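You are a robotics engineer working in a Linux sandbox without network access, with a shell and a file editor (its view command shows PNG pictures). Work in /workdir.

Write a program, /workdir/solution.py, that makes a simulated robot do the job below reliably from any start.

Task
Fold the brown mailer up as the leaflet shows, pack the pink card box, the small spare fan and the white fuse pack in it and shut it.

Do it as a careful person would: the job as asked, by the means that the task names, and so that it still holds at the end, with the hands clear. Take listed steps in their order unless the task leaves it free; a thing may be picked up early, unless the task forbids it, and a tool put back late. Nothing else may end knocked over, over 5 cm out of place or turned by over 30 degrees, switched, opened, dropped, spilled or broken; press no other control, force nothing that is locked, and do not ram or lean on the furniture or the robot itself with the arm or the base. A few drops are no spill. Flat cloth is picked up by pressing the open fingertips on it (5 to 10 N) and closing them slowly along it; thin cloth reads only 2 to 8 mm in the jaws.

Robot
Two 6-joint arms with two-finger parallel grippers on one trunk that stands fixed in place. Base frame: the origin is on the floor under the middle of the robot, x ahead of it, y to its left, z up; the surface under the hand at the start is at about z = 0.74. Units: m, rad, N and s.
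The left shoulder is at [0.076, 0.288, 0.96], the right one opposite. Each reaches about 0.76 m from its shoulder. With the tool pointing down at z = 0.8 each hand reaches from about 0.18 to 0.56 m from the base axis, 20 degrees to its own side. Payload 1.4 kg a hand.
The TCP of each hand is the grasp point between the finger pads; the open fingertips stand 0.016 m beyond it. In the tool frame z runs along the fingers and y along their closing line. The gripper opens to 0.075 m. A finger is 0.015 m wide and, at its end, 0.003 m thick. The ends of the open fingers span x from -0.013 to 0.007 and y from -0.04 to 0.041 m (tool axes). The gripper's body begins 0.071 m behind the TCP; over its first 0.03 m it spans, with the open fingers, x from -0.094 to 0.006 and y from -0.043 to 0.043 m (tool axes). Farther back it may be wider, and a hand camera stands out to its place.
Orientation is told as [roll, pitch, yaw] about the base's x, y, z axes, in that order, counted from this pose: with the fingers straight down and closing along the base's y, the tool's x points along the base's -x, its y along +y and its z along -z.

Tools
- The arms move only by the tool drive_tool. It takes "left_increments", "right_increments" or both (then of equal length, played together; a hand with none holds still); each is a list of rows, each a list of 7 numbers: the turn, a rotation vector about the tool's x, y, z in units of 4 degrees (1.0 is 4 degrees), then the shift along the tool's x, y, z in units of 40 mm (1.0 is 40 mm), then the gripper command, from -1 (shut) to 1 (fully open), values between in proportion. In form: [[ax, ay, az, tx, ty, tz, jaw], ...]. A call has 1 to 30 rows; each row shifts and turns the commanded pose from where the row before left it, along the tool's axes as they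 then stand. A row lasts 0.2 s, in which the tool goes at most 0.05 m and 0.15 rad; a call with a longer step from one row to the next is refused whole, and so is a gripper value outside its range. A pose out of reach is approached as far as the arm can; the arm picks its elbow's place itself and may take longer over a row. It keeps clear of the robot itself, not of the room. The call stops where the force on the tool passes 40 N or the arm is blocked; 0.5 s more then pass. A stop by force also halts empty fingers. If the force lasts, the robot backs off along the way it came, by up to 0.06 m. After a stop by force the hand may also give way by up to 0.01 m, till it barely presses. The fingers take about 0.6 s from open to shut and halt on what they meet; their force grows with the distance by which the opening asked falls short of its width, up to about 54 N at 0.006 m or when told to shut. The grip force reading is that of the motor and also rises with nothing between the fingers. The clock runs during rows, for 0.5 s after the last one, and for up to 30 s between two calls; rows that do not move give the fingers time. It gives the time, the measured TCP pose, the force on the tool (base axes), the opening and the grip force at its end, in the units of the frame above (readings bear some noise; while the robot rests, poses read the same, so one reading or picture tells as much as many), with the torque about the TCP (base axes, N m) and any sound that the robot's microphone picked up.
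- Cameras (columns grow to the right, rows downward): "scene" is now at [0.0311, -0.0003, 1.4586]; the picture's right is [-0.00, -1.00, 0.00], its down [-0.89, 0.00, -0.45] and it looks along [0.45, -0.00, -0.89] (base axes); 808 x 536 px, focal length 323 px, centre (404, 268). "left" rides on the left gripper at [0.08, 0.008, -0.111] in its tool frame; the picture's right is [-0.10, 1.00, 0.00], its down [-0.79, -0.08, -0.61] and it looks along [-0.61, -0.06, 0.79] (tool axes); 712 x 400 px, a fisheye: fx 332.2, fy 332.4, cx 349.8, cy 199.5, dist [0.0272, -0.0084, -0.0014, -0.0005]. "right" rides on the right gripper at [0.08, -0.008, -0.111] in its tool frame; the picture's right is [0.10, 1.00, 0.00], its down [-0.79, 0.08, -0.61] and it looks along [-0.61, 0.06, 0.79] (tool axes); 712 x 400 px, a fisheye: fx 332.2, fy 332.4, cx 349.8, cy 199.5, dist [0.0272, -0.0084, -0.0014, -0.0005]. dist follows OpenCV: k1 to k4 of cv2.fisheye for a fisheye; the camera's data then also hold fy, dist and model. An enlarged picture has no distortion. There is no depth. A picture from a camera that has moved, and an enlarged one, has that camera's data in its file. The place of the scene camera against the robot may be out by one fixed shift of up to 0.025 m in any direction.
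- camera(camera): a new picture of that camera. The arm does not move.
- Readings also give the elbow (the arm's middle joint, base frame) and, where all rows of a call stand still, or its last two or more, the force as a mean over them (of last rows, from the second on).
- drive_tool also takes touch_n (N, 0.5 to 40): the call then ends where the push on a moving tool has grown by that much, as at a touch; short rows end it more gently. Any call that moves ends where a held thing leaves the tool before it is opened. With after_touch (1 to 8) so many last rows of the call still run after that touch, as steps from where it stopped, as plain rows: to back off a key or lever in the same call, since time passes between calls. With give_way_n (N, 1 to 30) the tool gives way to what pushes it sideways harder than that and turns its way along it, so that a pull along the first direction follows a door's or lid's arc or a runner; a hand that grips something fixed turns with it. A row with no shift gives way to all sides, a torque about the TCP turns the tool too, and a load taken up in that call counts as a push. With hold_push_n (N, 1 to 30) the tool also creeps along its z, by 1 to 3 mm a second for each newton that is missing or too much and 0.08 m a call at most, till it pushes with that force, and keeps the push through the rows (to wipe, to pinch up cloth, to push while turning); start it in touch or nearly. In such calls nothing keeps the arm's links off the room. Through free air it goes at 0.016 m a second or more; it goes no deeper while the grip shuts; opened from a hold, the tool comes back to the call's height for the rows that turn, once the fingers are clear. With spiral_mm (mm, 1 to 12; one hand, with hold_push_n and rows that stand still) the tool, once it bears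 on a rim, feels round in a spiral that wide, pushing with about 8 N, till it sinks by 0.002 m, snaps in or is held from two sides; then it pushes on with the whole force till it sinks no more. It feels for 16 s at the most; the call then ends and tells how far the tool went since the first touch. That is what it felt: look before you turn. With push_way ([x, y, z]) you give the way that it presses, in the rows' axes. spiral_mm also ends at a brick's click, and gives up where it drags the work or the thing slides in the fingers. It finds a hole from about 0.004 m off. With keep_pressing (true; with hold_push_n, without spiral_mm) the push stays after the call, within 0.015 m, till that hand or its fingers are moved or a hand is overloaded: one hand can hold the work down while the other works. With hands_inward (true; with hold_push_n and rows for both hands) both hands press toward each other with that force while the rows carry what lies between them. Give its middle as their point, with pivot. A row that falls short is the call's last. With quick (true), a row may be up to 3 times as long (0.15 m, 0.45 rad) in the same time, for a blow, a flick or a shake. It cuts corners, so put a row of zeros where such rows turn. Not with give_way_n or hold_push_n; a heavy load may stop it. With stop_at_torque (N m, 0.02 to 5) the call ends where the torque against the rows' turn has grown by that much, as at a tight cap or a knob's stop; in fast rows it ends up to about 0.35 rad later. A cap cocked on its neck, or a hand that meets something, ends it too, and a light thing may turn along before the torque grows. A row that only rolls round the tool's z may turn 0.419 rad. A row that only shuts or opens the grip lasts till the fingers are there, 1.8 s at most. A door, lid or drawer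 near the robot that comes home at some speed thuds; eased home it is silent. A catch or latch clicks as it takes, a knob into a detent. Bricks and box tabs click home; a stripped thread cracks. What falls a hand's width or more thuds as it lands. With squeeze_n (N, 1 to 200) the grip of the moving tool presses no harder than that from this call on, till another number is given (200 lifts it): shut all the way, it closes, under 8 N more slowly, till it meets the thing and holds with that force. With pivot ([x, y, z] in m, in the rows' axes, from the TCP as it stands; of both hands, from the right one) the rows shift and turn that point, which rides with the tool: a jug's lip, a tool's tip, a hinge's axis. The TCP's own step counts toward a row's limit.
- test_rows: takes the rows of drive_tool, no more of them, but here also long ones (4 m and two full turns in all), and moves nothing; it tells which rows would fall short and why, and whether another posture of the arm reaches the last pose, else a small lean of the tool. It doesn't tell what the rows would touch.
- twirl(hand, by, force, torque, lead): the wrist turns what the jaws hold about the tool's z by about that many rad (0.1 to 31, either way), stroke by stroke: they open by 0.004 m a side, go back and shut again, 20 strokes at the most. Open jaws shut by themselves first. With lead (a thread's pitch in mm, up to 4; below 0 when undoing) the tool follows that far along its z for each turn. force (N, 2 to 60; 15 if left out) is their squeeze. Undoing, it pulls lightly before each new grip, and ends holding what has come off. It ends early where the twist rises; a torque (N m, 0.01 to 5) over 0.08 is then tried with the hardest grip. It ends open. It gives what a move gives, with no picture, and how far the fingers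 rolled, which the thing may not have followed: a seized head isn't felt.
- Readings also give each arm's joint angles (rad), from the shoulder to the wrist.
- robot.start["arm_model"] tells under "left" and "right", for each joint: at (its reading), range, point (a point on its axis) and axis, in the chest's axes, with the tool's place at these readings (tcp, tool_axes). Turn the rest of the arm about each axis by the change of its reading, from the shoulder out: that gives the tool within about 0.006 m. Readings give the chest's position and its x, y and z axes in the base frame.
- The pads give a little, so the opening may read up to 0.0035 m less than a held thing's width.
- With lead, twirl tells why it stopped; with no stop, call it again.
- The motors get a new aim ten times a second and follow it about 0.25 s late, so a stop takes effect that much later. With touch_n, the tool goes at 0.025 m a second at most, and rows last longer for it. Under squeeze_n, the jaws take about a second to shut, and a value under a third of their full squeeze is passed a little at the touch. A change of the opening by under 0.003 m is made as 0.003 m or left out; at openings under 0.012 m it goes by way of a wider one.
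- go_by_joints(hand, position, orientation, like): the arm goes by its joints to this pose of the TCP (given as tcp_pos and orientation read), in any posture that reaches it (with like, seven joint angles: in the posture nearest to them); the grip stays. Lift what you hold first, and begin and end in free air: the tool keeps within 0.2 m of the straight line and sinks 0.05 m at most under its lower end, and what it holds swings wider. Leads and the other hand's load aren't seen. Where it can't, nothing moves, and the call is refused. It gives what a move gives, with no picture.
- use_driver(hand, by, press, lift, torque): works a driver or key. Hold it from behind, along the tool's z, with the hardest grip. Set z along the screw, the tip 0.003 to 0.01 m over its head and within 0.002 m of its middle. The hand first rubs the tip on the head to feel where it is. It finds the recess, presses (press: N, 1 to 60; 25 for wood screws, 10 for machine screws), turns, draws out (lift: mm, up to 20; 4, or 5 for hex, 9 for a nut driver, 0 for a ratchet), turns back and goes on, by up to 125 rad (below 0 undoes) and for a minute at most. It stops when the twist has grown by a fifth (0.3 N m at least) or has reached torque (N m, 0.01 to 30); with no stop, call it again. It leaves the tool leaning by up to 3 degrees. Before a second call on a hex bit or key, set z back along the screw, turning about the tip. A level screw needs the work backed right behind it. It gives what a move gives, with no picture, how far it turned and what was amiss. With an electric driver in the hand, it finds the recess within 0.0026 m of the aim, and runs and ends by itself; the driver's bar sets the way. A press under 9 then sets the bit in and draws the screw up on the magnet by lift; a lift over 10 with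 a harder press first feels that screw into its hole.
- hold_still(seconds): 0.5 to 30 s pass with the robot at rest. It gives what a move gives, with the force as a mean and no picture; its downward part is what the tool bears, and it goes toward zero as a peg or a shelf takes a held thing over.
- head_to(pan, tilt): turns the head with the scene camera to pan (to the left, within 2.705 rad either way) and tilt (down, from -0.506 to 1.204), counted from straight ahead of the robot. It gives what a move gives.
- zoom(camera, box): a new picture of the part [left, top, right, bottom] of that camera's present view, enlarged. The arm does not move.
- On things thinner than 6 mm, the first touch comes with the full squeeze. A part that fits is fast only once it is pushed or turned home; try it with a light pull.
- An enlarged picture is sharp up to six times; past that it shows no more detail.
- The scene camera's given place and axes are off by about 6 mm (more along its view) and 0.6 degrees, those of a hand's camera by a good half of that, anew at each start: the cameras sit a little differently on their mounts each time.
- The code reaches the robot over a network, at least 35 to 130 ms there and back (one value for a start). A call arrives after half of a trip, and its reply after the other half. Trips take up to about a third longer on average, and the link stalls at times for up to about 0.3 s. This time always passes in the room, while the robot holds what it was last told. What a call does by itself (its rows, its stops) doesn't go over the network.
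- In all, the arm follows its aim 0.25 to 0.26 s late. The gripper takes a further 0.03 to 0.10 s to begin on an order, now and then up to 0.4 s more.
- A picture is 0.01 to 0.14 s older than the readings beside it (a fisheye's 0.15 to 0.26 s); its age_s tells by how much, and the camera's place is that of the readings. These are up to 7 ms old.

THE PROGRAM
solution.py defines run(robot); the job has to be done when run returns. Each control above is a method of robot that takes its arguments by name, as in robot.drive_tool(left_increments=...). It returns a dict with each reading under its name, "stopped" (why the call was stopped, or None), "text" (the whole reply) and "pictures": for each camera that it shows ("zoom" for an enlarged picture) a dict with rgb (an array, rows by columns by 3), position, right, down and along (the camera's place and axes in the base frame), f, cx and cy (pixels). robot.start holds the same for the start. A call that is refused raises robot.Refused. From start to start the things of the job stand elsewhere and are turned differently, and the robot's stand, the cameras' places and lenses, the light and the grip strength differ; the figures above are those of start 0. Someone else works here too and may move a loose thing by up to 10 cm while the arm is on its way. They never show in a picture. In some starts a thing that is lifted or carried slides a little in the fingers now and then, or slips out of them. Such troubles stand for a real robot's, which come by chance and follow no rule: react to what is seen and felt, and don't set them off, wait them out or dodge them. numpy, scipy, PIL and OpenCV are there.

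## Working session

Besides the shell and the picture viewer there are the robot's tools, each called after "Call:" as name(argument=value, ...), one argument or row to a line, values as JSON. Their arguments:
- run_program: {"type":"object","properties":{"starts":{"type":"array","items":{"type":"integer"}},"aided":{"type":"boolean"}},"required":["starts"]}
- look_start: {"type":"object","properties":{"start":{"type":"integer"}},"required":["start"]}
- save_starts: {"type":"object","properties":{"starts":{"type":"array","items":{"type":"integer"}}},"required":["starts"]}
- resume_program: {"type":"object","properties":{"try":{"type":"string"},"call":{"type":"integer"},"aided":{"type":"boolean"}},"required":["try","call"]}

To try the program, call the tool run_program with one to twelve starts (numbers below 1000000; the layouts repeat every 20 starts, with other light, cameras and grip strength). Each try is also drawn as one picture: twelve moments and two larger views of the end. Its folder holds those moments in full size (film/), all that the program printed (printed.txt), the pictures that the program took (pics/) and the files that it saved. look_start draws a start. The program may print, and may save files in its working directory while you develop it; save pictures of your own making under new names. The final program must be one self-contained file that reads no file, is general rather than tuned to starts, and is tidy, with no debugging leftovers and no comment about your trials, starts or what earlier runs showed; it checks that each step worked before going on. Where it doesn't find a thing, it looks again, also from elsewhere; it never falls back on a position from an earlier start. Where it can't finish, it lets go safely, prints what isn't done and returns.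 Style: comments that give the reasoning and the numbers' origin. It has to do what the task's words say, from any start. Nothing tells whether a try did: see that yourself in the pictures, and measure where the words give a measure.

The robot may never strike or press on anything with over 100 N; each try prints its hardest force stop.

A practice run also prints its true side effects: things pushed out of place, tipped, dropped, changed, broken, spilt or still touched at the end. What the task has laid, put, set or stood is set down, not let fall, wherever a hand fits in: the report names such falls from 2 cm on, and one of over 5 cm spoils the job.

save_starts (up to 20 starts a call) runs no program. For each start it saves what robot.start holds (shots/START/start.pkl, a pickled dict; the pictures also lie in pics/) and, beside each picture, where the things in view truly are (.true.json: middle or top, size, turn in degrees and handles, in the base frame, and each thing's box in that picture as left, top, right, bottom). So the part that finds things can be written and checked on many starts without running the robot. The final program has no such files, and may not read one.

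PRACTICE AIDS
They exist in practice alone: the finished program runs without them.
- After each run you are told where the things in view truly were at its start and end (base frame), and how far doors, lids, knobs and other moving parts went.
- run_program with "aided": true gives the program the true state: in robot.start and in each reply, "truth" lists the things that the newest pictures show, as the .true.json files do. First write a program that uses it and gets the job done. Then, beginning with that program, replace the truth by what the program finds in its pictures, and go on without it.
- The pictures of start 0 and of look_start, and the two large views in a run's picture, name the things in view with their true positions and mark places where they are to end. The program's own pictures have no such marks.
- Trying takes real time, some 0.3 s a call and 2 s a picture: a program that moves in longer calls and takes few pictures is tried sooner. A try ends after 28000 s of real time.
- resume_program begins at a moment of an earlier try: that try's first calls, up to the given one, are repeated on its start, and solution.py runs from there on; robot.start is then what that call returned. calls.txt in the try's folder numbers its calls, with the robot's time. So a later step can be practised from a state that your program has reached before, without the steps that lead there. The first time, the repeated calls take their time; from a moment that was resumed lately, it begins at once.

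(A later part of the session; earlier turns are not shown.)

```bash
cd /workdir && cat src/p7_fold.py
```

```text
# ----------------------------------------------------------------------------------------- folding
# Unless s says otherwise, the left hand holds the mailer and the right one works on it. The tools'
# orientations were chosen so that the hands, with their cameras, clear the card and each other.

class Hold:
    """A hand's pinch on the wall whose foot is at 'foot', in the mailer's frame mirrored by s."""
    HEIGHT = 31

    def __init__(self, wall, hand, s, foot, R, tipped):
        self.wall, self.hand, self.s, self.foot, self.R = wall, hand, s, vec(*foot, 0), R
        self.tipped = tipped  # the pose that raises the flat side flap at the far end off the table
        self.outward = 2*(wall == 'front')  # past upright, the front wall would be in the way of an inner wall

    def pose(self, lift=0, outward=0, sideways=0):
        """outward leans the front wall away from the lid; sideways turns the whole mailer about v."""
        return dict(p=self.foot + rx(outward) @ (self.HEIGHT*UP) + lift*UP, R=ry(sideways) @ rx(outward) @ self.R)


def worker(s):
    return 'right' if s > 0 else 'left'


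def end(s):
    return 'R' if s > 0 else 'L'


def front_hold(s=1):
    return Hold('front', worker(-s), s, (-55, -51.5), leaning(180, 22), (40, 25, -12))


def side_tool(lean, pitch=22):
    """Jaws across the right wall, with the camera toward the front."""
    return ry(lean) @ rx(pitch) @ axes(-UP, x=(0, -1, 0))


def side_hold():
    return Hold('side', 'right', 1, (85, 0), side_tool(0), (12, 0, 13))


def side_angles(s, outer, top, inner):
    return {'outer' + end(s): outer, 'top' + end(s): top, 'inner' + end(s): inner}


def on_inner_wall(outer, rolled, r=37):
    """A fingertip on the right inner wall, r from its crease. Of the two creases that roll, the top's gives first."""
    top = min(0.85*rolled, 85)
    return panel('innerR', **side_angles(1, outer, top, rolled - top)).point((158.1 + r, 0, -2.9))


def raising(outer, force=1):
    """The upper finger under the straight side flap."""
    return dict(p=on_inner_wall(outer, 0), R=side_tool(60), f=1, F=force*vec(-sind(outer), 0, cosd(outer)), step=8)


def backed_off(way, distance):
    return dict(way, p=way['p'] - distance*way['R'][:, 2])


def behind(frame, point, R):
    """Closed fingertips, 12.6 by 6 mm, against the outer face of a panel at that point of it."""
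    out = -frame.R[:, 2]
    return dict(p=frame.point((*point, 0)) + out*(6.3*abs(out @ R[:, 0]) + 3*abs(out @ R[:, 1]) + CARD/2), R=R)


def across(frame, point, slant):
    """Jaws on both faces of a panel, coming from its right side and slanted toward its far end."""
    return dict(p=frame.point((*point, 0)),
                R=frame.R @ axes((-cosd(slant), -sind(slant), 0), x=(sind(slant), -cosd(slant), 0)))


def leaning_at(share, first, last):
    return leaning(*np.add(first, np.clip(share, 0, 1)*np.subtract(last, first)))


class Folder(Slider):
    def pinch(self, hand, frame, grip, gap, widths, what, options=None):
        """Closes the jaws on card. One layer reads about 2 mm, and empty jaws 0."""
        self.move(frame, options, **{hand: [dict(grip, gap=gap, step=10), dict(gap=-5, n=6)]})
        self.rep('pinched ' + what, hand)  #D
        if not widths[0] < self.arms[hand].opening < widths[1]:
            raise Trouble(f'the jaws did not close on the {what}')

    def release(self, hand, gap=45):
        """Lets go, draws the fingers back and parks the arm."""
        arm = self.arms[hand]
        if self.hold and self.hold.hand == hand:
            self.hold = None
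        self.move(WORLD, dict(squeeze_n=200), **{hand: [dict(F=NO_FORCE), dict(gap=gap, n=5)]})
        for by in (-70*arm.goal[1][:, 2], 40*UP - 40*arm.goal[1][:, 2], 70*UP, -35*arm.goal[1][:, 2]):
            if min(arm.spare(*step[:2]) for step in arm.plan([dict(by=by)], WORLD)) > 0.02:
                self.move(WORLD, **{hand: [dict(by=by, step=14)]})
                break
        self.park(hand)

    def take(self, hold):
        """Pinches a wall. A hand that holds the front wall keeps the mailer still till the other has the side."""
        if self.hold and (self.hold.wall, self.hold.hand) == (hold.wall, hold.hand):
            return
        if self.hold and (hold.wall == 'front' or self.hold.hand == hold.hand):
            self.release(self.hold.hand)
        self.look()
        gap, widths = (45, (0.8, 5)) if hold.wall == 'front' else (36, (4, 14))
        self.travel(hold.hand, self.box.mirrored(hold.s), dict(backed_off(hold.pose(), 70), gap=gap))
        self.confirm()
        self.pinch(hold.hand, self.box.mirrored(hold.s), hold.pose(), gap, widths, 'wall', dict(squeeze_n=200))
        before, self.hold = self.hold, hold
        if before:
            self.release(before.hand)

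    def held_box(self):
        """Where the holding hand feels the mailer to be."""
        hold, arm = self.hold, self.arms[self.hold.hand]
        tip, normal = arm.tip(), arm.actual()[1][:, 1]
        up = UP - normal*normal[2]
        yaw = bearing_of(normal) - bearing_of(hold.s*hold.R[:, 1]*(hold.s, 1, 1))
        foot = tip - up*(tip[2] - TABLE - CARD/2)/up[2]
        return on_table(*(foot - rz(yaw) @ (hold.foot*(hold.s, 1, 1)))[:2], yaw)

    def move_holder(self, *ways):
        self.move(self.held_box().mirrored(self.hold.s), **{self.hold.hand: ways})
        if self.arms[self.hold.hand].opening < 0.8:
            raise Trouble('the wall has slipped out of the jaws')

    def press_down(self, outward=3):
        """12 N on the wall keep the mailer from sliding or tipping under the other hand's work."""
        self.move_holder(dict(self.hold.pose(0, outward), step=6), dict(F=-12*UP))

    def carry(self, goal, lift=6, outward=0):
        """Takes the held mailer to a pose, just clear of the table, and sees whether it is there."""
        hold, to = self.hold, on_table(*goal).mirrored(self.hold.s)
        for _ in range(3):
            self.move_holder(dict(hold.pose(lift, outward), F=NO_FORCE, step=7),
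                             dict(hold.pose(lift, outward), frame=to, step=12), dict(hold.pose(), frame=to, step=5))
            self.expect(self.held_box())
            self.rep('carried', hold.hand); say('   held', flat_pose(self.box))  #D
            self.look(back=4, lid=6)
            # The wall may have slid along in the jaws.
            along = int(hold.wall == 'side')
            hold.foot[along] = self.box.mirrored(hold.s).local(self.arms[hold.hand].tip())[along]
            if self.distance_to(goal) < 15:
                return
        raise Trouble('the mailer does not follow the hand')

    def sweep(self, hand, frame, at, stops, force, most, extra=lambda a: NO_FORCE):
        """Follows the arc at(angle) from stop to stop. How hard to push along it is learnt from the lag."""
        def way(a):
            d = at(a + 0.5)['p'] - at(a - 0.5)['p']
            return d/np.linalg.norm(d)

        for a0, a1 in zip(stops, stops[1:]):
            self.move(frame, **{hand: [dict(at(a), F=force*way(a) + extra(a), step=8)
                                       for a in np.linspace(a0, a1, max(2, int(abs(a1 - a0)/4)) + 1)[1:]]})
            self.rep(f'sweep {a1:.0f} f{force:.1f}', hand, frame=frame, f=at(a1).get('f', 0))  #D
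            force = np.clip(force + 0.8*self.arms[hand].shortfall(frame.R @ way(a1)), 0, most)

    def fold_front(self):
        """With the front wall over the table's edge, one finger gets under it and lays it over."""
        # The x at which the finger meets the wall's edge: clear of the table, and with the hand clear of the cabinet.
        least, most = max(self.table.edge - 50, 231), max(self.table.edge - 10, 240)

        def is_there():
            x, y, _ = self.box.point((50, -115, 0))
            return least < x < most and abs(y + 50) < 45 and abs(flat_pose(self.box)[2] + 87) < 6

        self.slide_blank(vec((least + most)/2 + 112, 0, -87), is_there)
        pitch = np.interp(least, (231, 250), (13.5, 17))
        self.travel('left', self.box, dict(p=(-55, 55, 50), R=axes((0.95, 0, -1), y=(0, 1, 0)), gap=75))
        self.travel('right', self.box, dict(p=(50, -118, 40), gap=75, f=1,
                                            R=axes((-0.4, sind(pitch), -cosd(pitch)), x=(1, 0, 0))))
        self.confirm()
        self.expect(front=85, otherwise=[dict(front=45)])
        box = self.box

        def at(a):
            # The wall's edge first rides on the finger's flat side, and from 73 on the tip pushes its face.
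            v, z = (-46 - 62.5*cosd(a), -14 + 62.5*sind(a)) if a < 73 else (-51.5 - 48*cosd(a), 48*sind(a))
            return dict(p=vec(50, v, z), step=4, f=1)

        self.move(box, left=[dict(p=(-55, 55, 10)), dict(p=(-55, 55, 2), step=3), dict(F=-20*UP)])
        self.move(box, right=[dict(p=(50, -124, 15), f=1, step=8), dict(p=(50, -124, -13), step=8),
                              dict(p=(50, -111, -13), F=(0, 4, 0), step=3),
                              *[dict(at(a), F=(0, 3, 3*cosd(a))) for a in range(5, 76, 5)]])
        self.rep('front 75', 'right', f=1)  #D
        # At about 136 its ears come down on the side flaps.
        self.sweep('right', box, at, (75, 85, 96, 108, 120, 132, 143), 3.5, 7)
        self.rep('front top', 'right', f=1)  #D
        self.wait(10)
        self.move(box, right=[*[dict(at(a), F=NO_FORCE) for a in range(136, 60, -8)], dict(p=(50, -100, 100))])
        self.move(box, left=[dict(F=NO_FORCE), dict(by=(-30, 0, 100))])
        self.park()
        self.look()
        self.rep('front')  #D
        if self.angle('front') < 70:
            raise Trouble('the front wall does not stay up')
        self.take(front_hold())

    def crease_back(self):
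        """Breaks the back crease: the right hand holds the back wall flat while the left one lifts the base.

        A fresh crease is stiffer than a broken one, so a pull on the lid would bend the lid's crease instead.
        """
        self.take(front_hold())
        self.carry(vec(np.clip(self.table.edge + 50, 370, 400), -15, -106), 25, 15)
        self.travel('right', self.box, dict(p=(70, 76, 50), R=leaning(45, 32, 70), gap=0))
        self.move(self.box, right=[dict(p=(50, 76, 12)), dict(p=(50, 76, 4), step=3), dict(F=-9*UP)])
        self.expect(back=24)
        held = self.held_box()

        def at(a, force=0):
            # The front wall hardly turns: its crease gives way as the base rises.
            return dict(self.hold.pose(0, -a/8), F=force*vec(0, sind(a), cosd(a)), step=8,
                        frame=held.nudged(np.r_[held.R @ (0, 103*(1 - cosd(a)), 103*sind(a)), 0, 0, 0]))

        self.move(held, left=[at(a, 1.5) for a in np.linspace(0, 64, 13)[1:]])
        self.rep('base up', 'left')  #D
        self.wait(6)
        self.move(held, left=[at(a) for a in np.linspace(64, 30, 7)[1:]])
        self.move(self.box, right=[dict(F=NO_FORCE), dict(by=(30, 0, 45)), dict(by=(110, -10, 30))])
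        self.park('right')
        self.move(held, left=[at(a) for a in range(25, -1, -5)])
        self.expect(self.held_box())
        self.look(lid=5)
        if self.angle('back') < 14:
            raise Trouble('the back crease did not break')

    def fold_back(self):
        """The right hand pinches the lid and lays the back wall over with it, then stands both upright."""
        self.take(front_hold())
        self.carry(vec(np.clip(self.table.edge + 60, 395, 425), 20, -131), 25, 15)
        self.press_down(22)  # the front wall leans out of the lid's way
        self.mailer['front'] = 68
        self.look(back=6, lid=6)
        box, first = self.box, self.angle('back')

        def grip(back, lid):
            return across(panel('lid', back=back, lid=lid), (60, 180), 40)

        def at(back):
            return grip(back, np.interp(back, (25, 60, 95, 160), (0, -5, -8, -62)))

        def toward_crease(back):
            return -np.interp(back, (25, 55), (0, 4))*vec(0, cosd(back), sind(back))

        self.travel('right', box, dict(backed_off(grip(first, self.angle('lid')), 70), gap=70))
        self.pinch('right', box, grip(first, self.angle('lid')), 70, (0.8, 5), 'lid')
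        # From 136 on the ears press on the side flaps and are bent backward.
        self.expect(front=87, back=85, lid=-15, back_earR=-20, back_earL=-20,
                    otherwise=[dict(back=55, lid=-5, back_earR=0, back_earL=0)])
        stops = [first] + [a for a in (45, 62, 80, 98, 110, 122, 134, 145, 153, 160, 160, 160) if a > first + 8]
        self.sweep('right', box, at, stops, 1, 14, toward_crease)
        self.wait(25)
        self.rep('held', 'right')  #D
        # Folding has bent the lid backward; a moment on the other side of straight takes most of that out.
        self.move(box, right=[dict(grip(back, lid), F=NO_FORCE, step=8)
                              for back, lid in ((145, -52), (130, -40), (115, -25), (100, -5), (90, 8))])
        self.wait(4)
        self.move(box, right=[dict(grip(90, -12), step=8)])
        self.release('right')
        self.press_down(0)
        self.look()
        if self.angle('back') < 72:
            raise Trouble('the back wall does not stay up')

    def fold_ear(self, s, ear):
        """Closed fingers push an ear round to 156, and it springs back to 90."""
        hand, box, back = worker(s), self.box.mirrored(s), ear == 'back_ear'
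        leans = ((6, 60, 60), (-36, 60, 88)) if back else ((-25, 48, 75), (16, 50, 25))

        def at(a, force=0):
            frame = panel(ear + 'R', front=85, back=self.angle('back'), **{ear + 'R': a})
            return dict(behind(frame, (120, 76.5 if back else -76.5), leaning_at(a/160, *leans)),
                        F=force*frame.R[:, 2], step=6)

        # The back ear may stand up to 35 behind the wall's plane, its tip 28 mm; the fingers come in behind that.
        first = dict(at(-30), p=vec(112, 100, 26)) if back else at(-18)
        name = ear + end(s)
        self.travel(hand, box, dict(backed_off(first, 60), gap=0))
        self.expect(**{name: 88})
        self.move(box, **{hand: [dict(first, step=20)]}); self.rep('first', hand, frame=box)  #D
        for a in (-12, 0, 15, 30): self.move(box, **{hand: [at(a, 1)]}); self.rep(f'ear {a} {at(a)["p"]}', hand, frame=box)  #D
        self.hand_view(hand); self.close_up(box.point((100, 50, 30)), 120)  #D
        self.move(box, **{hand: [*[at(a, 1) for a in np.linspace(40, 157, 13)]]})
        self.rep(name + ' top', hand, frame=box)  #D
        self.wait(5)
        self.move(box, **{hand: [*[at(a) for a in np.linspace(147, 60, 8)], dict(by=30*UP - 70*at(60)['R'][:, 2])]})
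        self.park(hand)
        self.look(back=5, lid=6)
        if self.angle(name) < 55:
            raise Trouble('an ear does not stay folded')

    def raise_flap(self, s):
        """Tips the mailer so that a finger gets under the flat side flap, and breaks the flap's first crease."""
        hand, box, hold = worker(s), self.box.mirrored(s), self.hold
        under = on_inner_wall(20, 0)
        self.travel(hand, box, dict(p=under + (70, 0, 25), R=side_tool(60), gap=0, f=1))
        held = self.held_box().mirrored(hold.s)
        self.move(held, **{hold.hand: [dict(hold.pose(*hold.tipped), F=NO_FORCE, step=8)]})
        self.move(box, **{hand: [dict(p=under + (40, 0, 0), f=1), dict(p=under, step=10)]})
        self.move(held, **{hold.hand: [dict(hold.pose(0, hold.outward), step=6), dict(F=-12*UP)]})
        self.expect(**side_angles(s, 45, 0, 0))
        self.move(box, **{hand: [*[raising(a) for a in range(25, 86, 5)], *[raising(a, 0) for a in (70, 55, 40, 30)],
                                 dict(by=(70, 0, 0)), dict(by=(20, 0, 80))]})
        self.park(hand)
        self.look(back=5, lid=6)
        self.rep('flap')  #D
        if self.angle('outer' + end(s)) < 30:
            raise Trouble('the side flap does not stay up')

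    def nudge_back_wall(self, then):
        """A side locks only while the back wall stands at 85 or more, or else the ear is in the way of its top.

        Till the first side holds it, the wall sags to about 80. A push on the wing sets it up for some 20 s.
        """
        def at(back):
            wing = panel('wingR', back=back, lid=self.angle('lid') + 4)
            return dict(behind(wing, (119, 170), side_tool(60, 0)), gap=0, f=0, step=10)

        first = at(self.angle('back') - 12)
        self.travel('right', self.box, backed_off(first, 45))
        self.move(self.box, right=[first, at(98)])
        self.rep('nudged', 'right')  #D
        self.mailer['back'] = 89
        self.move(self.box, right=[dict(backed_off(at(96), 60), step=30), *then])

    def roll_side(self, s):
        """One finger holds the outer wall upright while the other rolls the inner wall over the ears and down."""
        hand, box = worker(s), self.box.mirrored(s)
        outer, rolled = self.angle('outer' + end(s)), self.angle('top' + end(s)) + self.angle('inner' + end(s))

        def rolling(a):
            tip = on_inner_wall(90, a, np.interp(a, (110, 160), (37, 54)))
            u, _, z = tip - (92, 0, np.interp(a, (110, 160), (31, 12)))  # from the finger on the outer wall
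            return dict(p=tip, R=side_tool(np.clip(np.degrees(np.arctan2(z, -u)), 0, 60)), f=1, F=(-1, 0, -1.5),
                        gap=min(np.hypot(u, z) - 3, 70), step=6)

        if rolled < 45:
            ways = [dict(raising(a), gap=np.interp(a, (45, 90), (0, 70))) for a in np.linspace(outer - 10, 90, 11)]
        else:
            # A flap that has sprung open again is curled, so the lower finger has to stand it up.
            ways = [dict(p=panel('outerR', outerR=a).point((119, 0, -2.9)), R=side_tool(60), f=-1, gap=75,
                         F=2*vec(-sind(a), 0, cosd(a)), step=6) for a in np.linspace(outer - 10, 90, 11)]
        before = dict(ways[0], p=ways[0]['p'] + (70, 0, 15), F=NO_FORCE, step=30)
        ways = [before, dict(ways[0], F=NO_FORCE, step=20), *ways[1:]]
        if s > 0:
            self.nudge_back_wall([dict(before, p=before['p']*(1, 1, 0) + 130*UP), before])
        else:
            self.travel(hand, box, before)
        self.expect(**side_angles(s, 89, 81, 99), otherwise=[side_angles(s, 52, 41, 64)])
        self.move(box, **{hand: ways[1:]})
        self.rep('side up')  #D
        for first, last in ((10, 90), (100, 160)):
            if last > rolled:
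                self.move(box, **{hand: [rolling(a) for a in range(first, last + 1, 10) if a > rolled - 25]})
                self.rep(f'roll {last}')  #D
        self.seat_tab(hand, box)
        self.park(hand)
        self.look(back=4, lid=6)

    def clicked(self):
        return any('click' in sound for sound in self.sounds)

    def seat_tab(self, hand, box):
        """Pinches the double wall low down and lets the fingers drag it downward, so that its tab enters the slot."""
        self.move(box, **{hand: [dict(p=(91, 0, 12), R=side_tool(0), gap=26, f=-1, F=-2.5*UP, step=4)]})
        # The lighter the pinch, the less force it takes; but it has to bring the walls together (9.6 mm).
        for squeeze in (14, 20, 28):
            self.move(box, dict(squeeze_n=squeeze), **{hand: [dict(p=(85, 0, 14), gap=-5, F=NO_FORCE, n=8)]})
            self.rep(f'squeeze {squeeze}', hand, frame=box)  #D
            if self.arms[hand].opening < 10.5:
                break
        for force in (12, 17, 21):
            if not self.clicked():
                self.move(box, dict(squeeze_n=13), **{hand: [dict(p=(85, 0, 12), F=-force*UP, n=3)]})
                self.rep(f'drag {force}', hand, frame=box)  #D
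        self.move(box, **{hand: [dict(F=NO_FORCE), dict(gap=26, n=4), dict(p=(85, -15, 90))]})

    def press_wall(self, s):
        """Presses on the inner edge of the double wall's top. With the jaws ajar, one tip or the other finds it."""
        hand, box = worker(s), self.box.mirrored(s)
        above = dict(p=(82.5, -8, 92), R=side_tool(0), gap=3, f=0)
        if s > 0:
            self.nudge_back_wall([dict(above, p=(140, -8, 125), step=30), above])
            self.look()
            box = self.box
        else:
            self.travel(hand, box, above)
        offset = np.zeros(3)
        for height in (80, 74):
            self.move(box, dict(squeeze_n=200), **{hand: [dict(p=offset + (82.5, 0, height), step=4), dict(n=1)]})
            offset += ((82.5, 0, 0) - box.local(self.arms[hand].tip()))*(0.8, 0.8, 0)
            self.rep('over top', hand, frame=box)  #D
        for force in (4, 8, 12, 16, 20):
            if not self.clicked():
                self.move(box, **{hand: [dict(p=offset + (82.5, 0, 69), F=-force*UP, n=3)]})
                self.rep(f'press {force}', hand, frame=box)  #D
        self.move(box, **{hand: [dict(F=NO_FORCE), dict(by=30*UP)]})
        self.expect(otherwise=[side_angles(s, 52, 41, 64)])
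        self.park(hand)
        self.look(back=4, lid=6)

    def fold_side(self, s):
        """Ears first, then the wall. For the left side, the finished right wall serves as the handle."""
        self.take(front_hold() if s > 0 else side_hold())
        self.carry(*((vec(465, 40, -100), 25, 15) if s > 0 else (vec(460, -60, -81), 12)))
        self.press_down(self.hold.outward)
        for ear in ('back_ear', 'front_ear'):
            if self.angle(ear + end(s)) < 55:
                self.fold_ear(s, ear)
        self.mark('ears' + end(s))  #D
        self.sounds.clear()
        if self.angle('outer' + end(s)) < 30:
            self.raise_flap(s)
        self.mark('flap' + end(s))  #D
        if self.angle('outer' + end(s)) < 80:
            self.roll_side(s)
        if self.angle('outer' + end(s)) > 80 and not self.clicked():
            self.press_wall(s)
        if self.angle('outer' + end(s)) < 80 or not self.clicked():
            raise Trouble('the side wall did not click into its slot')

    def fold_wing(self, s):
        """Closed fingers push a wing round to 156. The lid gives way to them, and they allow for that."""
        self.take(front_hold(s))
        self.carry(vec(455, 10*s, -90 - 18*s))
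        self.press_down(0)
        hand, box, lid, name = worker(s), self.box.mirrored(s), self.angle('lid'), 'wing' + end(s)

        def at(a):
            frame = panel('wingR', back=89, lid=np.interp(a, (0, 15, 70, 130), (lid, -3, -3, -20)), wingR=a)
            return dict(behind(frame, (119, 164.4), leaning_at(a/160, (-6, 74, 88), (-46, 50, -5))), step=6)

        self.travel(hand, box, dict(backed_off(at(-30), 60), gap=0))
        self.expect(**{name: 90}, otherwise=[{name: 50}])
        self.move(box, **{hand: [at(-30), at(0)]})
        self.sweep(hand, box, at, (0, 30, 60, 90, 120, 140, 156), 1.5, 4)
        self.wait(5)
        self.move(box, **{hand: [*[dict(at(a), F=NO_FORCE) for a in np.linspace(146, 60, 8)],
                                 dict(by=20*UP - 70*at(60)['R'][:, 2])]})
        self.park(hand)
        self.look(lid=8)
        if self.angle(name) < 78:
            raise Trouble('a wing does not stay folded')

    def crease_tuck(self):
        """Pinches the tuck and folds it to 124, from where it springs back to 68; then tilts the lid forward."""
        self.take(front_hold())
        self.carry(vec(465, 0, -131))
        self.release('left')
        self.look(lid=6, tuck=10)
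        box = self.box

        def at(lid, tuck, force=NO_FORCE):
            return dict(across(panel('tuck', back=89, lid=lid, tuck=tuck), (26, 234.1), 60), F=force, step=8)

        first = at(self.angle('lid'), self.angle('tuck'))
        self.travel('right', box, dict(backed_off(first, 55), gap=60))
        self.confirm()
        self.pinch('right', box, first, 60, (0.8, 5), 'tuck', dict(squeeze_n=200))
        self.expect(lid=12, tuck=68, otherwise=[dict(lid=-20, tuck=40)])
        # The push downward keeps the box in its place.
        for a0, a1 in ((0, 30), (40, 90), (96, 124)):
            self.move(box, right=[at(np.interp(a, (50, 124), (-18, -34)), a,
                                     (0, np.interp(a, (0, 20, 124), (0, -0.5, -1.5)), -5))
                                  for a in np.linspace(a0, a1, 6)])
            self.rep(f'tuck {a1}')  #D
        self.wait(5)
        self.move(box, right=[at(lid, tuck, (0, -1, -3.5))
                              for lid, tuck in ((-25, 105), (-10, 85), (0, 70), (15, 60), (25, 55), (36, 50))])
        self.rep('lid preset')  #D
        self.wait(3)
        self.move(box, right=[at(12, 66)])
        self.release('right', 40)
        self.look()
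        if self.angle('tuck') < 55:
            raise Trouble('the tuck does not stay bent')

    def shut_lid(self):
        """The jaws straddle the ridge between lid and tuck. One finger brings the lid down while the other
        bends the tuck in, so that it passes behind the front wall; then the first one presses the lid home.
        """
        def straddle(lid, tuck, on_lid=0, on_tuck=0):
            angles = dict(back=90.5, lid=lid, tuck=tuck)
            a = panel('lid', **angles).point((15, 180, -CARD/2))
            b = panel('tuck', **angles).point((15, 255, -CARD/2))
            y = (b - a)/np.linalg.norm(b - a)
            inward = np.cross((1, 0, 0), y)
            return dict(p=b + 1.5*y - 6.3*sind(32)*inward, R=axes(cosd(32)*inward - (sind(32), 0, 0), y=y), f=1,
                        gap=np.linalg.norm(b - a) - 1, step=6,
                        F=-on_lid*vec(0, cosd(lid), sind(lid)) - on_tuck*vec(0, cosd(lid + tuck), sind(lid + tuck)))

        def press(lid, line, gap, force):
            y = vec(0, -sind(line), cosd(line))
            return dict(p=panel('lid', back=90.5, lid=lid).point((15, 182, -CARD/2 - 3)) - 4*UP, f=-1, gap=gap, step=5,
                        R=axes(cosd(32)*np.cross((1, 0, 0), y) - (sind(32), 0, 0), y=y),
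                        F=-force*vec(0, cosd(lid), sind(lid)))

        lid, tuck = self.angle('lid'), self.angle('tuck')
        first = straddle(lid, tuck)
        first['gap'] += 4
        self.travel('right', self.box, dict(first, p=first['p'] + 45*vec(0, cosd(lid + 36), sind(lid + 36))))
        self.confirm()
        box, offset = self.box, np.zeros(3)
        self.move(box, right=[first])
        # Lid, tuck and the forces on them, which just make their creases give. Each stage makes up for the last's lag.
        for stage in ([(lid + 8, tuck, 0.6, 0.2), (28, tuck, 1.2, 0.3), (38, tuck + 3, 1.3, 0.3)],
                      [(39, 85, 0.8, 1), (40, 95, 0.9, 1.4)], [(41, 106, 1.1, 1.8), (42, 116, 1.4, 2.1)],
                      [(47, 116, 1.5, 2), (52, 116, 1.5, 2)], [(56, 116, 1.5, 2), (60, 116, 1.5, 2)],
                      [(64, 115, 1.5, 2), (68, 113, 1.5, 1.8)]):
            ways = [straddle(*values) for values in stage]
            self.move(box, right=[dict(way, p=way['p'] + offset) for way in ways])
            offset = np.clip(offset + 0.8*(ways[-1]['p'] - box.local(self.arms['right'].tip(1))), -10, 10)
            self.rep(f'lid {stage[-1][:2]} {np.round(offset)}')  #D
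        self.move(box, right=[press(71, 116, 42, 2), press(77, 102, 52, 2.5)])
        self.move(box, right=[press(83, 92, 58, 2.5), press(88, 85, 58, 3), press(91, 85, 58, 6)])
        self.rep('pressed', 'right', f=-1)  #D
        self.wait(10)
        self.move(box, right=[dict(F=NO_FORCE), dict(by=(20, 0, 70), step=10)])
        self.expect(lid=90, tuck=90)
        self.park()
```

```bash
cd /workdir && cat src/p8_pack.py src/p9_job.py src/p5_cell.py
```

```text
# ----------------------------------------------------------------------------------------- packing

PACKING = vec(465, -20, -90)  # here both hands reach into the tray
ASIDE = 330  # beyond this |y| a thing is out of the way of the blank and of the hands that fold it


def item_grip(span, lean, height=0):
    """In a thing's own frame: the lowest corner of the fingertips stays 3 mm over what it lies on."""
    return dict(p=(3 + 6.5*abs(sind(lean)) + height)*UP, R=leaning(span, lean))


class Packer(Folder):
    def arm_spheres(self):
        return np.vstack([arm.spheres() for arm in self.arms.values()])

    def find(self, item):
        item.pose = None
        for view in self.views():
            pose = search_item(view, item, self.arm_spheres())
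            if pose is not None:
                u, v, _ = abs(self.box.local(vec(*pose[:2], TABLE)))
                item.floor = CARD*(u < 80 and v < 51)
                item.pose = fit_item(self.close_up(vec(*pose[:2], TABLE), 70) if view is self.scene else view,
                                     item, pose)
                if item.pose is not None:
                    self.found(item)  #D
                    return self.park()
        raise Trouble(f'the {item.name} was not found')

    def ease(self, item, hand, span, lean, frame, height):
        """How easily a hand holds a thing there and that far above: the least of its joints' play and its room."""
        arm, grip = self.arms[hand], item_grip(span, lean)
        tip, R = frame.point(grip['p']), frame.R @ grip['R']
        spare = min(arm.reach(tip + h*UP, R) for h in (0, height))
        if spare < 0.025:
            return -1
        others = [other.solid() for other in self.items if other is not item and other.pose is not None
                  and not other.floor]
        room = clearance(arm.spheres((tip - 16*R[:, 2], R, 75)), others + self.table.solids()[2:] + [STAND])
        return min(spare, 0.4, (room - 4)/40)

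    def packing_grasp(self, item, pose, box):
        """The best (ease, hand, span, lean) for taking a thing from this pose into the tray."""
        return max((min(self.ease(item, hand, span, lean, on_table(*pose), 60),
                        self.ease(item, hand, span, lean, box.times(Frame((item.u, 2, CARD), rz(item.bearing - span))), 85))
                    - 0.001*abs(lean), hand, span, lean)
                   for hand in SIDE for span in item.spans for lean in item.leans)

    def pick(self, item, hand, span, lean):
        """Takes a last look from close by, grips with 10 N, which dents nothing, and lifts by 27 mm."""
        gap = min(item.width(span)/cosd(wrap(span, 90)) + 30, 75)
        self.travel(hand, on_table(*item.pose), dict(item_grip(span, lean, 55), gap=gap))
        view, _ = self.hand_view(hand)
        pose = fit_item(view, item, item.pose)
        self.found(item, pose)  #D
        if pose is None or np.linalg.norm(pose[:2] - item.pose[:2]) > 12:
            raise Trouble(f'the {item.name} is no longer where it was')
        at = on_table(*pose).nudged(np.r_[item.floor*UP, 0, 0, 0])
        self.move(at, dict(squeeze_n=10), **{hand: [dict(item_grip(span, lean, 25), step=10), dict(n=2),
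                                                    dict(item_grip(span, lean), step=6), dict(gap=-5, n=8)]})
        item.pose, item.floor, self.carried = None, 0, (item, hand, span, lean)
        self.move(at, **{hand: [dict(item_grip(span, lean, 27), step=7)]})
        self.check_grip()

    def check_grip(self):
        item, hand, span, _ = self.carried
        self.rep('grip ' + item.colour, hand)  #D
        if not -5 < self.arms[hand].opening - item.width(span) < 3:
            raise Trouble(f'the {item.name} is not in the jaws')

    def set_down(self, frame, opening, aside=(0, 0, 0)):
        """Lowers what is carried onto the frame's origin, opens the jaws by a little and rises."""
        item, hand, span, lean = self.carried
        self.check_grip()
        grip = item_grip(span, lean)
        self.move(frame, **{hand: [dict(grip, p=grip['p'] + aside + 5*UP, step=7),
                                   dict(p=grip['p'] - 0.5*UP, step=3), dict(n=2)]})
        self.check_grip()
        self.carried = None
        self.move(frame, **{hand: [dict(gap=min(item.width(span) + opening, 75), n=5)]})
        self.move(frame, dict(squeeze_n=200), **{hand: [dict(by=40*UP, step=8), dict(by=40*UP, step=14)]})

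    def set_aside(self, item):
        """Moves a thing to a bare spot beside the work, from where it can be packed later."""
        hand = 'left' if item.pose[1] > 0 else 'right'
        # A card box far off, with its length across the arm, is gripped askew and turns straight in the jaws.
        spans = (0, 90, 180, 270) if max(item.size) < 60 else np.add.outer(item.spans, (0, 20, -20, 35, -35)).ravel()
        grasps = sorted(((self.ease(item, hand, span, lean, on_table(*item.pose), 55)
                          - 0.002*lean - 0.005*abs(wrap(span, 90)), span, lean)
                         for span in spans for lean in (0, 15, 28, 38, 48)), reverse=True)
        bare = Table(self.overview()).bare | (np.linalg.norm(MAP[..., :2] - item.pose[:2], axis=2) < item.radius + 15)
        room = CELL*cv2.distanceTransform(bare.astype('u1'), cv2.DIST_L2, 5)
        spots = MAP[::4, ::4][(room[::4, ::4] > item.radius + 12) & (SIDE[hand]*MAP[::4, ::4, 1] > ASIDE + 15)]
        spots = sorted(spots, key=lambda spot: np.linalg.norm(spot[:2] - (410, SIDE[hand]*ASIDE)))
        others = [other.pose[:2] for other in self.items if other is not item and other.pose is not None]
        spots = [spot for spot in spots if all(np.linalg.norm(spot[:2] - other) > 100 for other in others)]
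        for (_, span, lean), spot in itertools.product(grasps[:3], spots[:150:3]):
            straight = span - wrap(span, 90)
            pose = vec(*spot[:2], 180 - straight)
            if min(self.ease(item, hand, span, lean, on_table(*item.pose), 55),
                   self.ease(item, hand, straight, lean, on_table(*pose), 80),
                   self.packing_grasp(item, pose, on_table(*PACKING))[0] - 0.05) > 0:
                break
        else:
            raise Trouble(f'there is no way to move the {item.name} aside')
        say('   aside', item.colour, item.pose, '->', pose, span, lean)  #D
        self.pick(item, hand, span, lean)
        self.carried = (item, hand, straight, lean)
        self.travel(hand, on_table(*pose), item_grip(straight, lean, 27))
        self.set_down(on_table(*pose), 24)
        item.pose = pose
        self.park(hand)

    def clear_the_middle(self):
        self.look()
        for item in self.items:
            self.find(item)
        for item in sorted(self.items, key=lambda item: -abs(item.pose[1])):
            if abs(item.pose[1]) < ASIDE:
                self.set_aside(item)

    def pack(self, item):
        self.look()
        if self.distance_to(PACKING) > 25:
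            self.take(front_hold())
            self.carry(PACKING)
        if self.hold:
            self.release(self.hold.hand)
        self.find(item)
        if self.packing_grasp(item, item.pose, self.box)[0] < 0:
            self.set_aside(item)
        _, hand, span, lean = self.packing_grasp(item, item.pose, self.box)
        self.pick(item, hand, span, lean)

        def place(u=item.u, v=2):
            return self.box.times(Frame((u, v, CARD), rz(item.bearing - span)))

        # It is carried low as far as the tray's side, so that it would not fall far if it slipped.
        self.travel(hand, place(-SIDE[hand]*165, -30), item_grip(span, lean, 27))
        self.check_grip()
        self.confirm()
        self.move(place(-SIDE[hand]*165, -30), **{hand: [
            dict(item_grip(span, lean, 78), step=12), dict(item_grip(span, lean, 78), frame=place(v=-10), step=14),
            dict(item_grip(span, lean, 70), frame=place(), step=8)]})
        # The outer two come down 3 mm nearer to the side walls, clear of the card box in the middle.
        self.set_down(place(), 6, rz(span - item.bearing) @ (3*np.sign(item.u)*(abs(item.u) > 20), 0, 0))
        item.pose, item.floor = flat_pose(place()), CARD
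        view, _ = self.hand_view(hand)
        self.found(item, fit_item(view, item, item.pose))  #D
        self.move(self.box, **{hand: [dict(by=(0, -30, 20))]})
        self.park(hand)
        self.look()


# ----------------------------------------------------------------------------------------- the job

class Job(Packer):
    def __init__(self, robot):
        super().__init__(robot)
        self.hold, self.troubles = None, []

    def steps(self):
        return [('look round and calibrate the arms', self.calibrate),
                ('move the things out of the way', self.clear_the_middle),
                ('fold the front wall', self.fold_front),
                ('crease the back wall', self.crease_back),
                ('fold the back wall', self.fold_back),
                ('fold the right side', lambda: self.fold_side(1)),
                ('fold the left side', lambda: self.fold_side(-1)),
                *[(f'pack the {item.name}', lambda item=item: self.pack(item)) for item in self.items],
                ('fold the left wing', lambda: self.fold_wing(-1)),
                ('fold the right wing', lambda: self.fold_wing(1)),
                ('bend the tuck', self.crease_tuck),
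                ('shut the lid', self.shut_lid)]

    def let_go(self):
        """Sets down what is carried and takes both hands away, the one that holds the mailer last."""
        if self.carried:
            item, hand, span, lean = self.carried
            self.carried = None
            if self.arms[hand].opening > 20:
                drop = self.arms[hand].tip()[2] - TABLE - item_grip(span, lean)['p'][2]
                self.move(WORLD, **{hand: [dict(by=-drop*UP, step=6), dict(gap=75, n=5)]})
        for hand in sorted(SIDE, key=lambda hand: bool(self.hold) and self.hold.hand == hand):
            arm = self.arms[hand]
            if np.linalg.norm(arm.tip() - self.parked(hand)['p']) > 25:
                self.release(hand, min(arm.opening + 25, 75) if arm.opening > 0.8 else 0)

    def do(self, first=0):
        steps = self.steps()
        for i, (name, step) in enumerate(steps):
            if i < first: continue  #D
            for tries_left in (2, 1, 0):
                try:
                    say('==', i, name)  #D
                    step()
                    self.mark(f's{i + 1}')  #D
                    break
                except (Trouble, self.robot.Refused) as trouble:
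                    self.troubles.append(trouble)
                    self.rep(f'TROUBLE {trouble}', 'left', 'right'); say([f'{f.name}:{f.lineno}' for f in traceback.extract_tb(trouble.__traceback__)])  #D
                    if STOP: return  #D
                    self.let_go()
                    if not tries_left:
                        print(f'Stopped because {trouble}. Not done:', ', '.join(name for name, _ in steps[i:]))
                        return
            if i + 1 >= LAST: return  #D


# ------------------------------------------------------------------------- looking and calibrating

class Cell(Body):
    """The robot together with what it has seen."""

    def __init__(self, robot):
        super().__init__(robot)
        self.scene, self.scene_error, self.doubts = None, np.zeros(6), []

    @property
    def box(self):
        return on_table(self.mailer['x'], self.mailer['y'], self.mailer['yaw'])

    def angle(self, name):
        return self.mailer.get(name, 0)

    def expect(self, box=None, otherwise=(), **angles):
        """Notes how a move should leave the mailer. The next look also tries the state before, and 'otherwise'."""
        self.doubts.append(self.mailer)
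        self.mailer = {**self.mailer, **angles, **({} if box is None else dict(zip(('x', 'y', 'yaw'), flat_pose(box))))}
        self.doubts += [{**self.mailer, **other} for other in otherwise]

    def distance_to(self, pose):
        """How far the mailer's walls, some 130 mm from its middle, are from where they would be at that pose."""
        x, y, yaw = flat_pose(self.box) - pose
        return np.linalg.norm((x, y, 130*rad(wrap(yaw))))

    def overview(self):
        picture = self.robot.camera(camera='scene')['pictures']['scene']
        self.scene = View(picture, told_camera(picture).nudged(self.scene_error))
        return self.scene

    def close_up(self, point, radius):
        """An enlarged part of the scene camera's picture. The head stays still, so one correction holds for all."""
        size, middle = self.scene.size, self.scene.project(point)
        half = size/size[1]*self.scene.focal[0]*radius/self.scene.camera.local(point)[2]
        middle = np.clip(middle, half, size - half)
        box = [int(v) for v in (*(middle - half), *(middle + half))]
        picture = self.robot.zoom(camera='scene', box=box)['pictures']['zoom']
        return View(picture, told_camera(picture).nudged(self.scene_error))

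    def mailer_view(self, states):
        uv = self.scene.project(edge_points([solid for state in states for solid in mailer_solids(state)]))
        ray = vec(*((uv.min(0) + uv.max(0))/2 - self.scene.centre)/self.scene.focal, 1)
        depth = self.scene.camera.local(self.box.origin)[2]
        half = (np.ptp(uv, axis=0)/2*self.scene.size[1]/self.scene.size).max()*depth/self.scene.focal[0]
        return self.close_up(self.scene.camera.point(ray*depth), min(half + 25, 450))

    def hand_view(self, hand):
        """A picture of a hand's camera, and the joint angles that go with it."""
        self.wait(0.5)  # this camera's pictures are up to 0.26 s old
        arm, picture = self.arms[hand], self.robot.camera(camera=hand)['pictures'][hand]
        tool = told_camera(picture).times(arm.mount.inverted())
        q = arm.joints((tool.origin, tool.R))
        return View(picture, arm.camera(q)), q

    def views(self):
        """The table as the scene camera sees it and then, for as long as more is asked for, as the hands' do."""
        self.park()
        yield self.overview()
        for hand, s in SIDE.items():
            for y, bearing in ((330, 180), (130, 180 - 30*s)):
                self.travel(hand, WORLD, dict(p=(self.table.edge + 40, s*y, 930), R=leaning(bearing, 5)))
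                yield self.hand_view(hand)[0]
            self.park(hand)

    def survey(self):
        """Finds the table, the leaflet and the flat blank. At first the arms may hide the table's ends."""
        self.note(self.robot.head_to(pan=0, tilt=1.05))
        self.mailer, self.doubts, self.table = None, [], Table(self.overview())
        self.park()
        self.table = Table(self.overview())
        for view in self.views():
            state, share = search_mailer(view, dict(x=self.table.edge + 180, y=0, yaw=0), 180, 400)
            if share > 0.6:
                self.mailer = state
                self.park()
                return self.look(x=15, y=15)
        raise Trouble('the flat mailer was not found')

    def look(self, **spread):
        """Finds the mailer again, and measures the creases that are in doubt or are named with their spread."""
        states = [self.mailer, *self.doubts[::-1]]
        changed = {name: 10 for name in PANELS if np.ptp([state.get(name, 0) for state in states])}
        spread = {'x': 8, 'y': 8, 'yaw': 4, **changed, **spread}

        def best_fit(states):
            view = self.mailer_view(states)
            fits = [fit_mailer(view, state, spread) for state in states]
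            # A state that hides from the camera is not taken before the expected one.
            return min(((misfit(view, fit[0], self.table) + 60*bool(i), *fit) for i, fit in enumerate(fits)),
                       key=lambda fit: fit[0])

        wrong, state, sure, found = best_fit(states)
        self.seen(wrong, state, sure, found)  #D
        if wrong > 1500 or found.sum() < 25:
            # It may have slipped, or somebody may have moved it.
            view = self.overview()
            for _ in range(2):
                states = [search_mailer(view, state, 60, 220)[0] for state in states]
            wrong, state, sure, found = best_fit(states)
            self.seen(wrong, state, sure, found)  #D
        if wrong > 4000 or found.sum() < 25:
            raise Trouble('the mailer does not look as it should')
        self.mailer, self.doubts = state, []

    def confirm(self, **spread):
        """A last look with the hand close by, as somebody may have moved the mailer while it was on its way."""
        before = flat_pose(self.box)
        self.look(**spread)
        if self.distance_to(before) > 20:
            raise Trouble('the mailer is no longer where it was')

    def viewpoints(self, hand, count=14):
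        """Poses from which the hand's camera sees the blank, with joint angles as unlike each other as can be."""
        rng, arm, found = np.random.default_rng(1), self.arms[hand], []
        solids, other = self.obstacles(), self.arms[other_hand(hand)].spheres()
        corners = self.box.point([(s*u, v, 0) for s in (-1, 1) for u, v in (
            (220, -46), (220, 46), (133, -97), (133, 97), (132, 175), (60, 265), (60, -115))])
        corners = corners[corners[:, 0] > self.table.edge + 5]
        for _ in range(8000):
            tip = rng.uniform((280, -250, 810), (580, 250, 930)) + (0, 80*SIDE[hand], 0)
            R = leaning(*rng.uniform((-180, 0, -180), (180, 60, 180)))
            if arm.reach(tip, R) > 0.15:
                q = arm.solve(tip - 16*R[:, 2], R)
                camera = arm.camera(q)
                # The hand fills the lower middle of the picture, and edges seen at a flat angle tell little.
                x, y, z = camera.local(corners).T
                seen = (z > 0) & (abs(x) < 1.4*z) & (y > -0.6*z) & (y < np.where(abs(x) > 0.6*z, 0.6, 0.1)*z)
                seen &= np.linalg.norm(corners - camera.origin, axis=1) < 1.9*(camera.origin[2] - TABLE)
                if seen.sum() >= 5 and clearance(arm_spheres(hand, q, 75), solids, other) > 45:
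                    found.append((seen.sum(), q, dict(p=tip, R=R, gap=75)))
        if len(found) < count:
            raise Trouble(f'the {hand} hand cannot see the blank')
        found.sort(key=lambda view: -view[0])
        found = [view for view in found if view[0] >= min(8, found[:5*count][-1][0])]
        Q, chosen = np.array([q for _, q, _ in found])*(1.5, 2, 1.5, 1, 1, 0.7), [0]
        while len(chosen) < count:
            chosen.append(np.linalg.norm(Q[:, None] - Q[chosen], axis=2).min(1).argmax())
        tour = [min(chosen, key=lambda i: Q[i, 5])]
        while len(tour) < count:
            tour.append(min(set(chosen) - set(tour), key=lambda i: np.linalg.norm(Q[i] - Q[tour[-1]])))
        return [found[i][2] for i in tour]

    def calibrate(self):
        """Each hand looks at the flat blank from many poses, and its outline tells where the camera truly was.

        One fit then gives the errors of both arms and the blank's true place, and that in turn the scene
        camera's error.
        """
        self.survey()
        views, first = [], self.box
        for hand in SIDE:
            for goal in self.viewpoints(hand):
                self.travel(hand, WORLD, goal)
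                views.append((hand, *self.hand_view(hand)))
            self.park(hand)
            self.look()
            if self.distance_to(flat_pose(first)) > 2:
                raise Trouble('the blank was moved during the calibration')
        for _, view, _ in views:
            state = search_mailer(view, self.mailer, 12, 70)[0]
            view.camera = first.times(on_table(state['x'], state['y'], state['yaw']).inverted()).times(view.camera)
        # The usual sizes of each arm's errors (see Arm.set_errors; rad and mm) and of the blank's (mm and degrees).
        usual = np.r_[np.tile([0.025]*6 + [7, 3, 3, 0.004, 0.01, 0.004] + [3.5]*3 + [0.006]*3, 2), 20, 20, 0.5]
        x = np.zeros(39)

        def apply(x):
            for arm, errors in zip(self.arms.values(), (x*usual)[:36].reshape(2, 3, 6)):
                arm.set_errors(*errors)
            return on_table(*flat_pose(first) + (x*usual)[36:])

        def residuals(x):
            to_seen = self.box.times(apply(x).inverted())
            return np.concatenate([x] + [weight @ camera.nudge_to(to_seen.times(self.arms[hand].camera(q)))
                                         for hand, q, camera, weight in sights])

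        # The second pass starts each picture from the first one's result, which frees any that had settled wrongly.
        for spread in ((15, 0.06), (10, 0.03)):
            sights = []
            for hand, view, q in views:
                camera, information, found = fit_camera(view, self.mailer, spread)
                # Play and friction scatter the hand by another 0.7 mm and 3 mrad from pose to pose.
                covariance = np.linalg.inv(information) + np.diag(np.repeat((0.7, 0.003), 3)**2)
                if found.sum() > 110:
                    sights.append((hand, q, camera, np.linalg.cholesky(np.linalg.inv(covariance)).T))
            if min(sum(sight[0] == hand for sight in sights) for hand in SIDE) < 7:
                raise Trouble('too few pictures show the blank')
            fit = least_squares(residuals, x, loss='soft_l1', f_scale=2, ftol=1e-4)
            x = fit.x
            self.mailer = dict(zip(('x', 'y', 'yaw'), flat_pose(apply(x))))
            for hand, view, q in views:
                view.camera = self.arms[hand].camera(q)
            self.calibrated(sights, fit, usual)  #D
        for arm in self.arms.values():
            arm.restart(arm.sent)
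        view = self.mailer_view([self.mailer])
        told = view.camera.nudged(-self.scene_error)
        view.camera = self.box.times(first.inverted()).times(view.camera)
        self.scene_error = told.nudge_to(fit_camera(view, self.mailer, (15, 0.01))[0])
        self.table = Table(self.overview())
```

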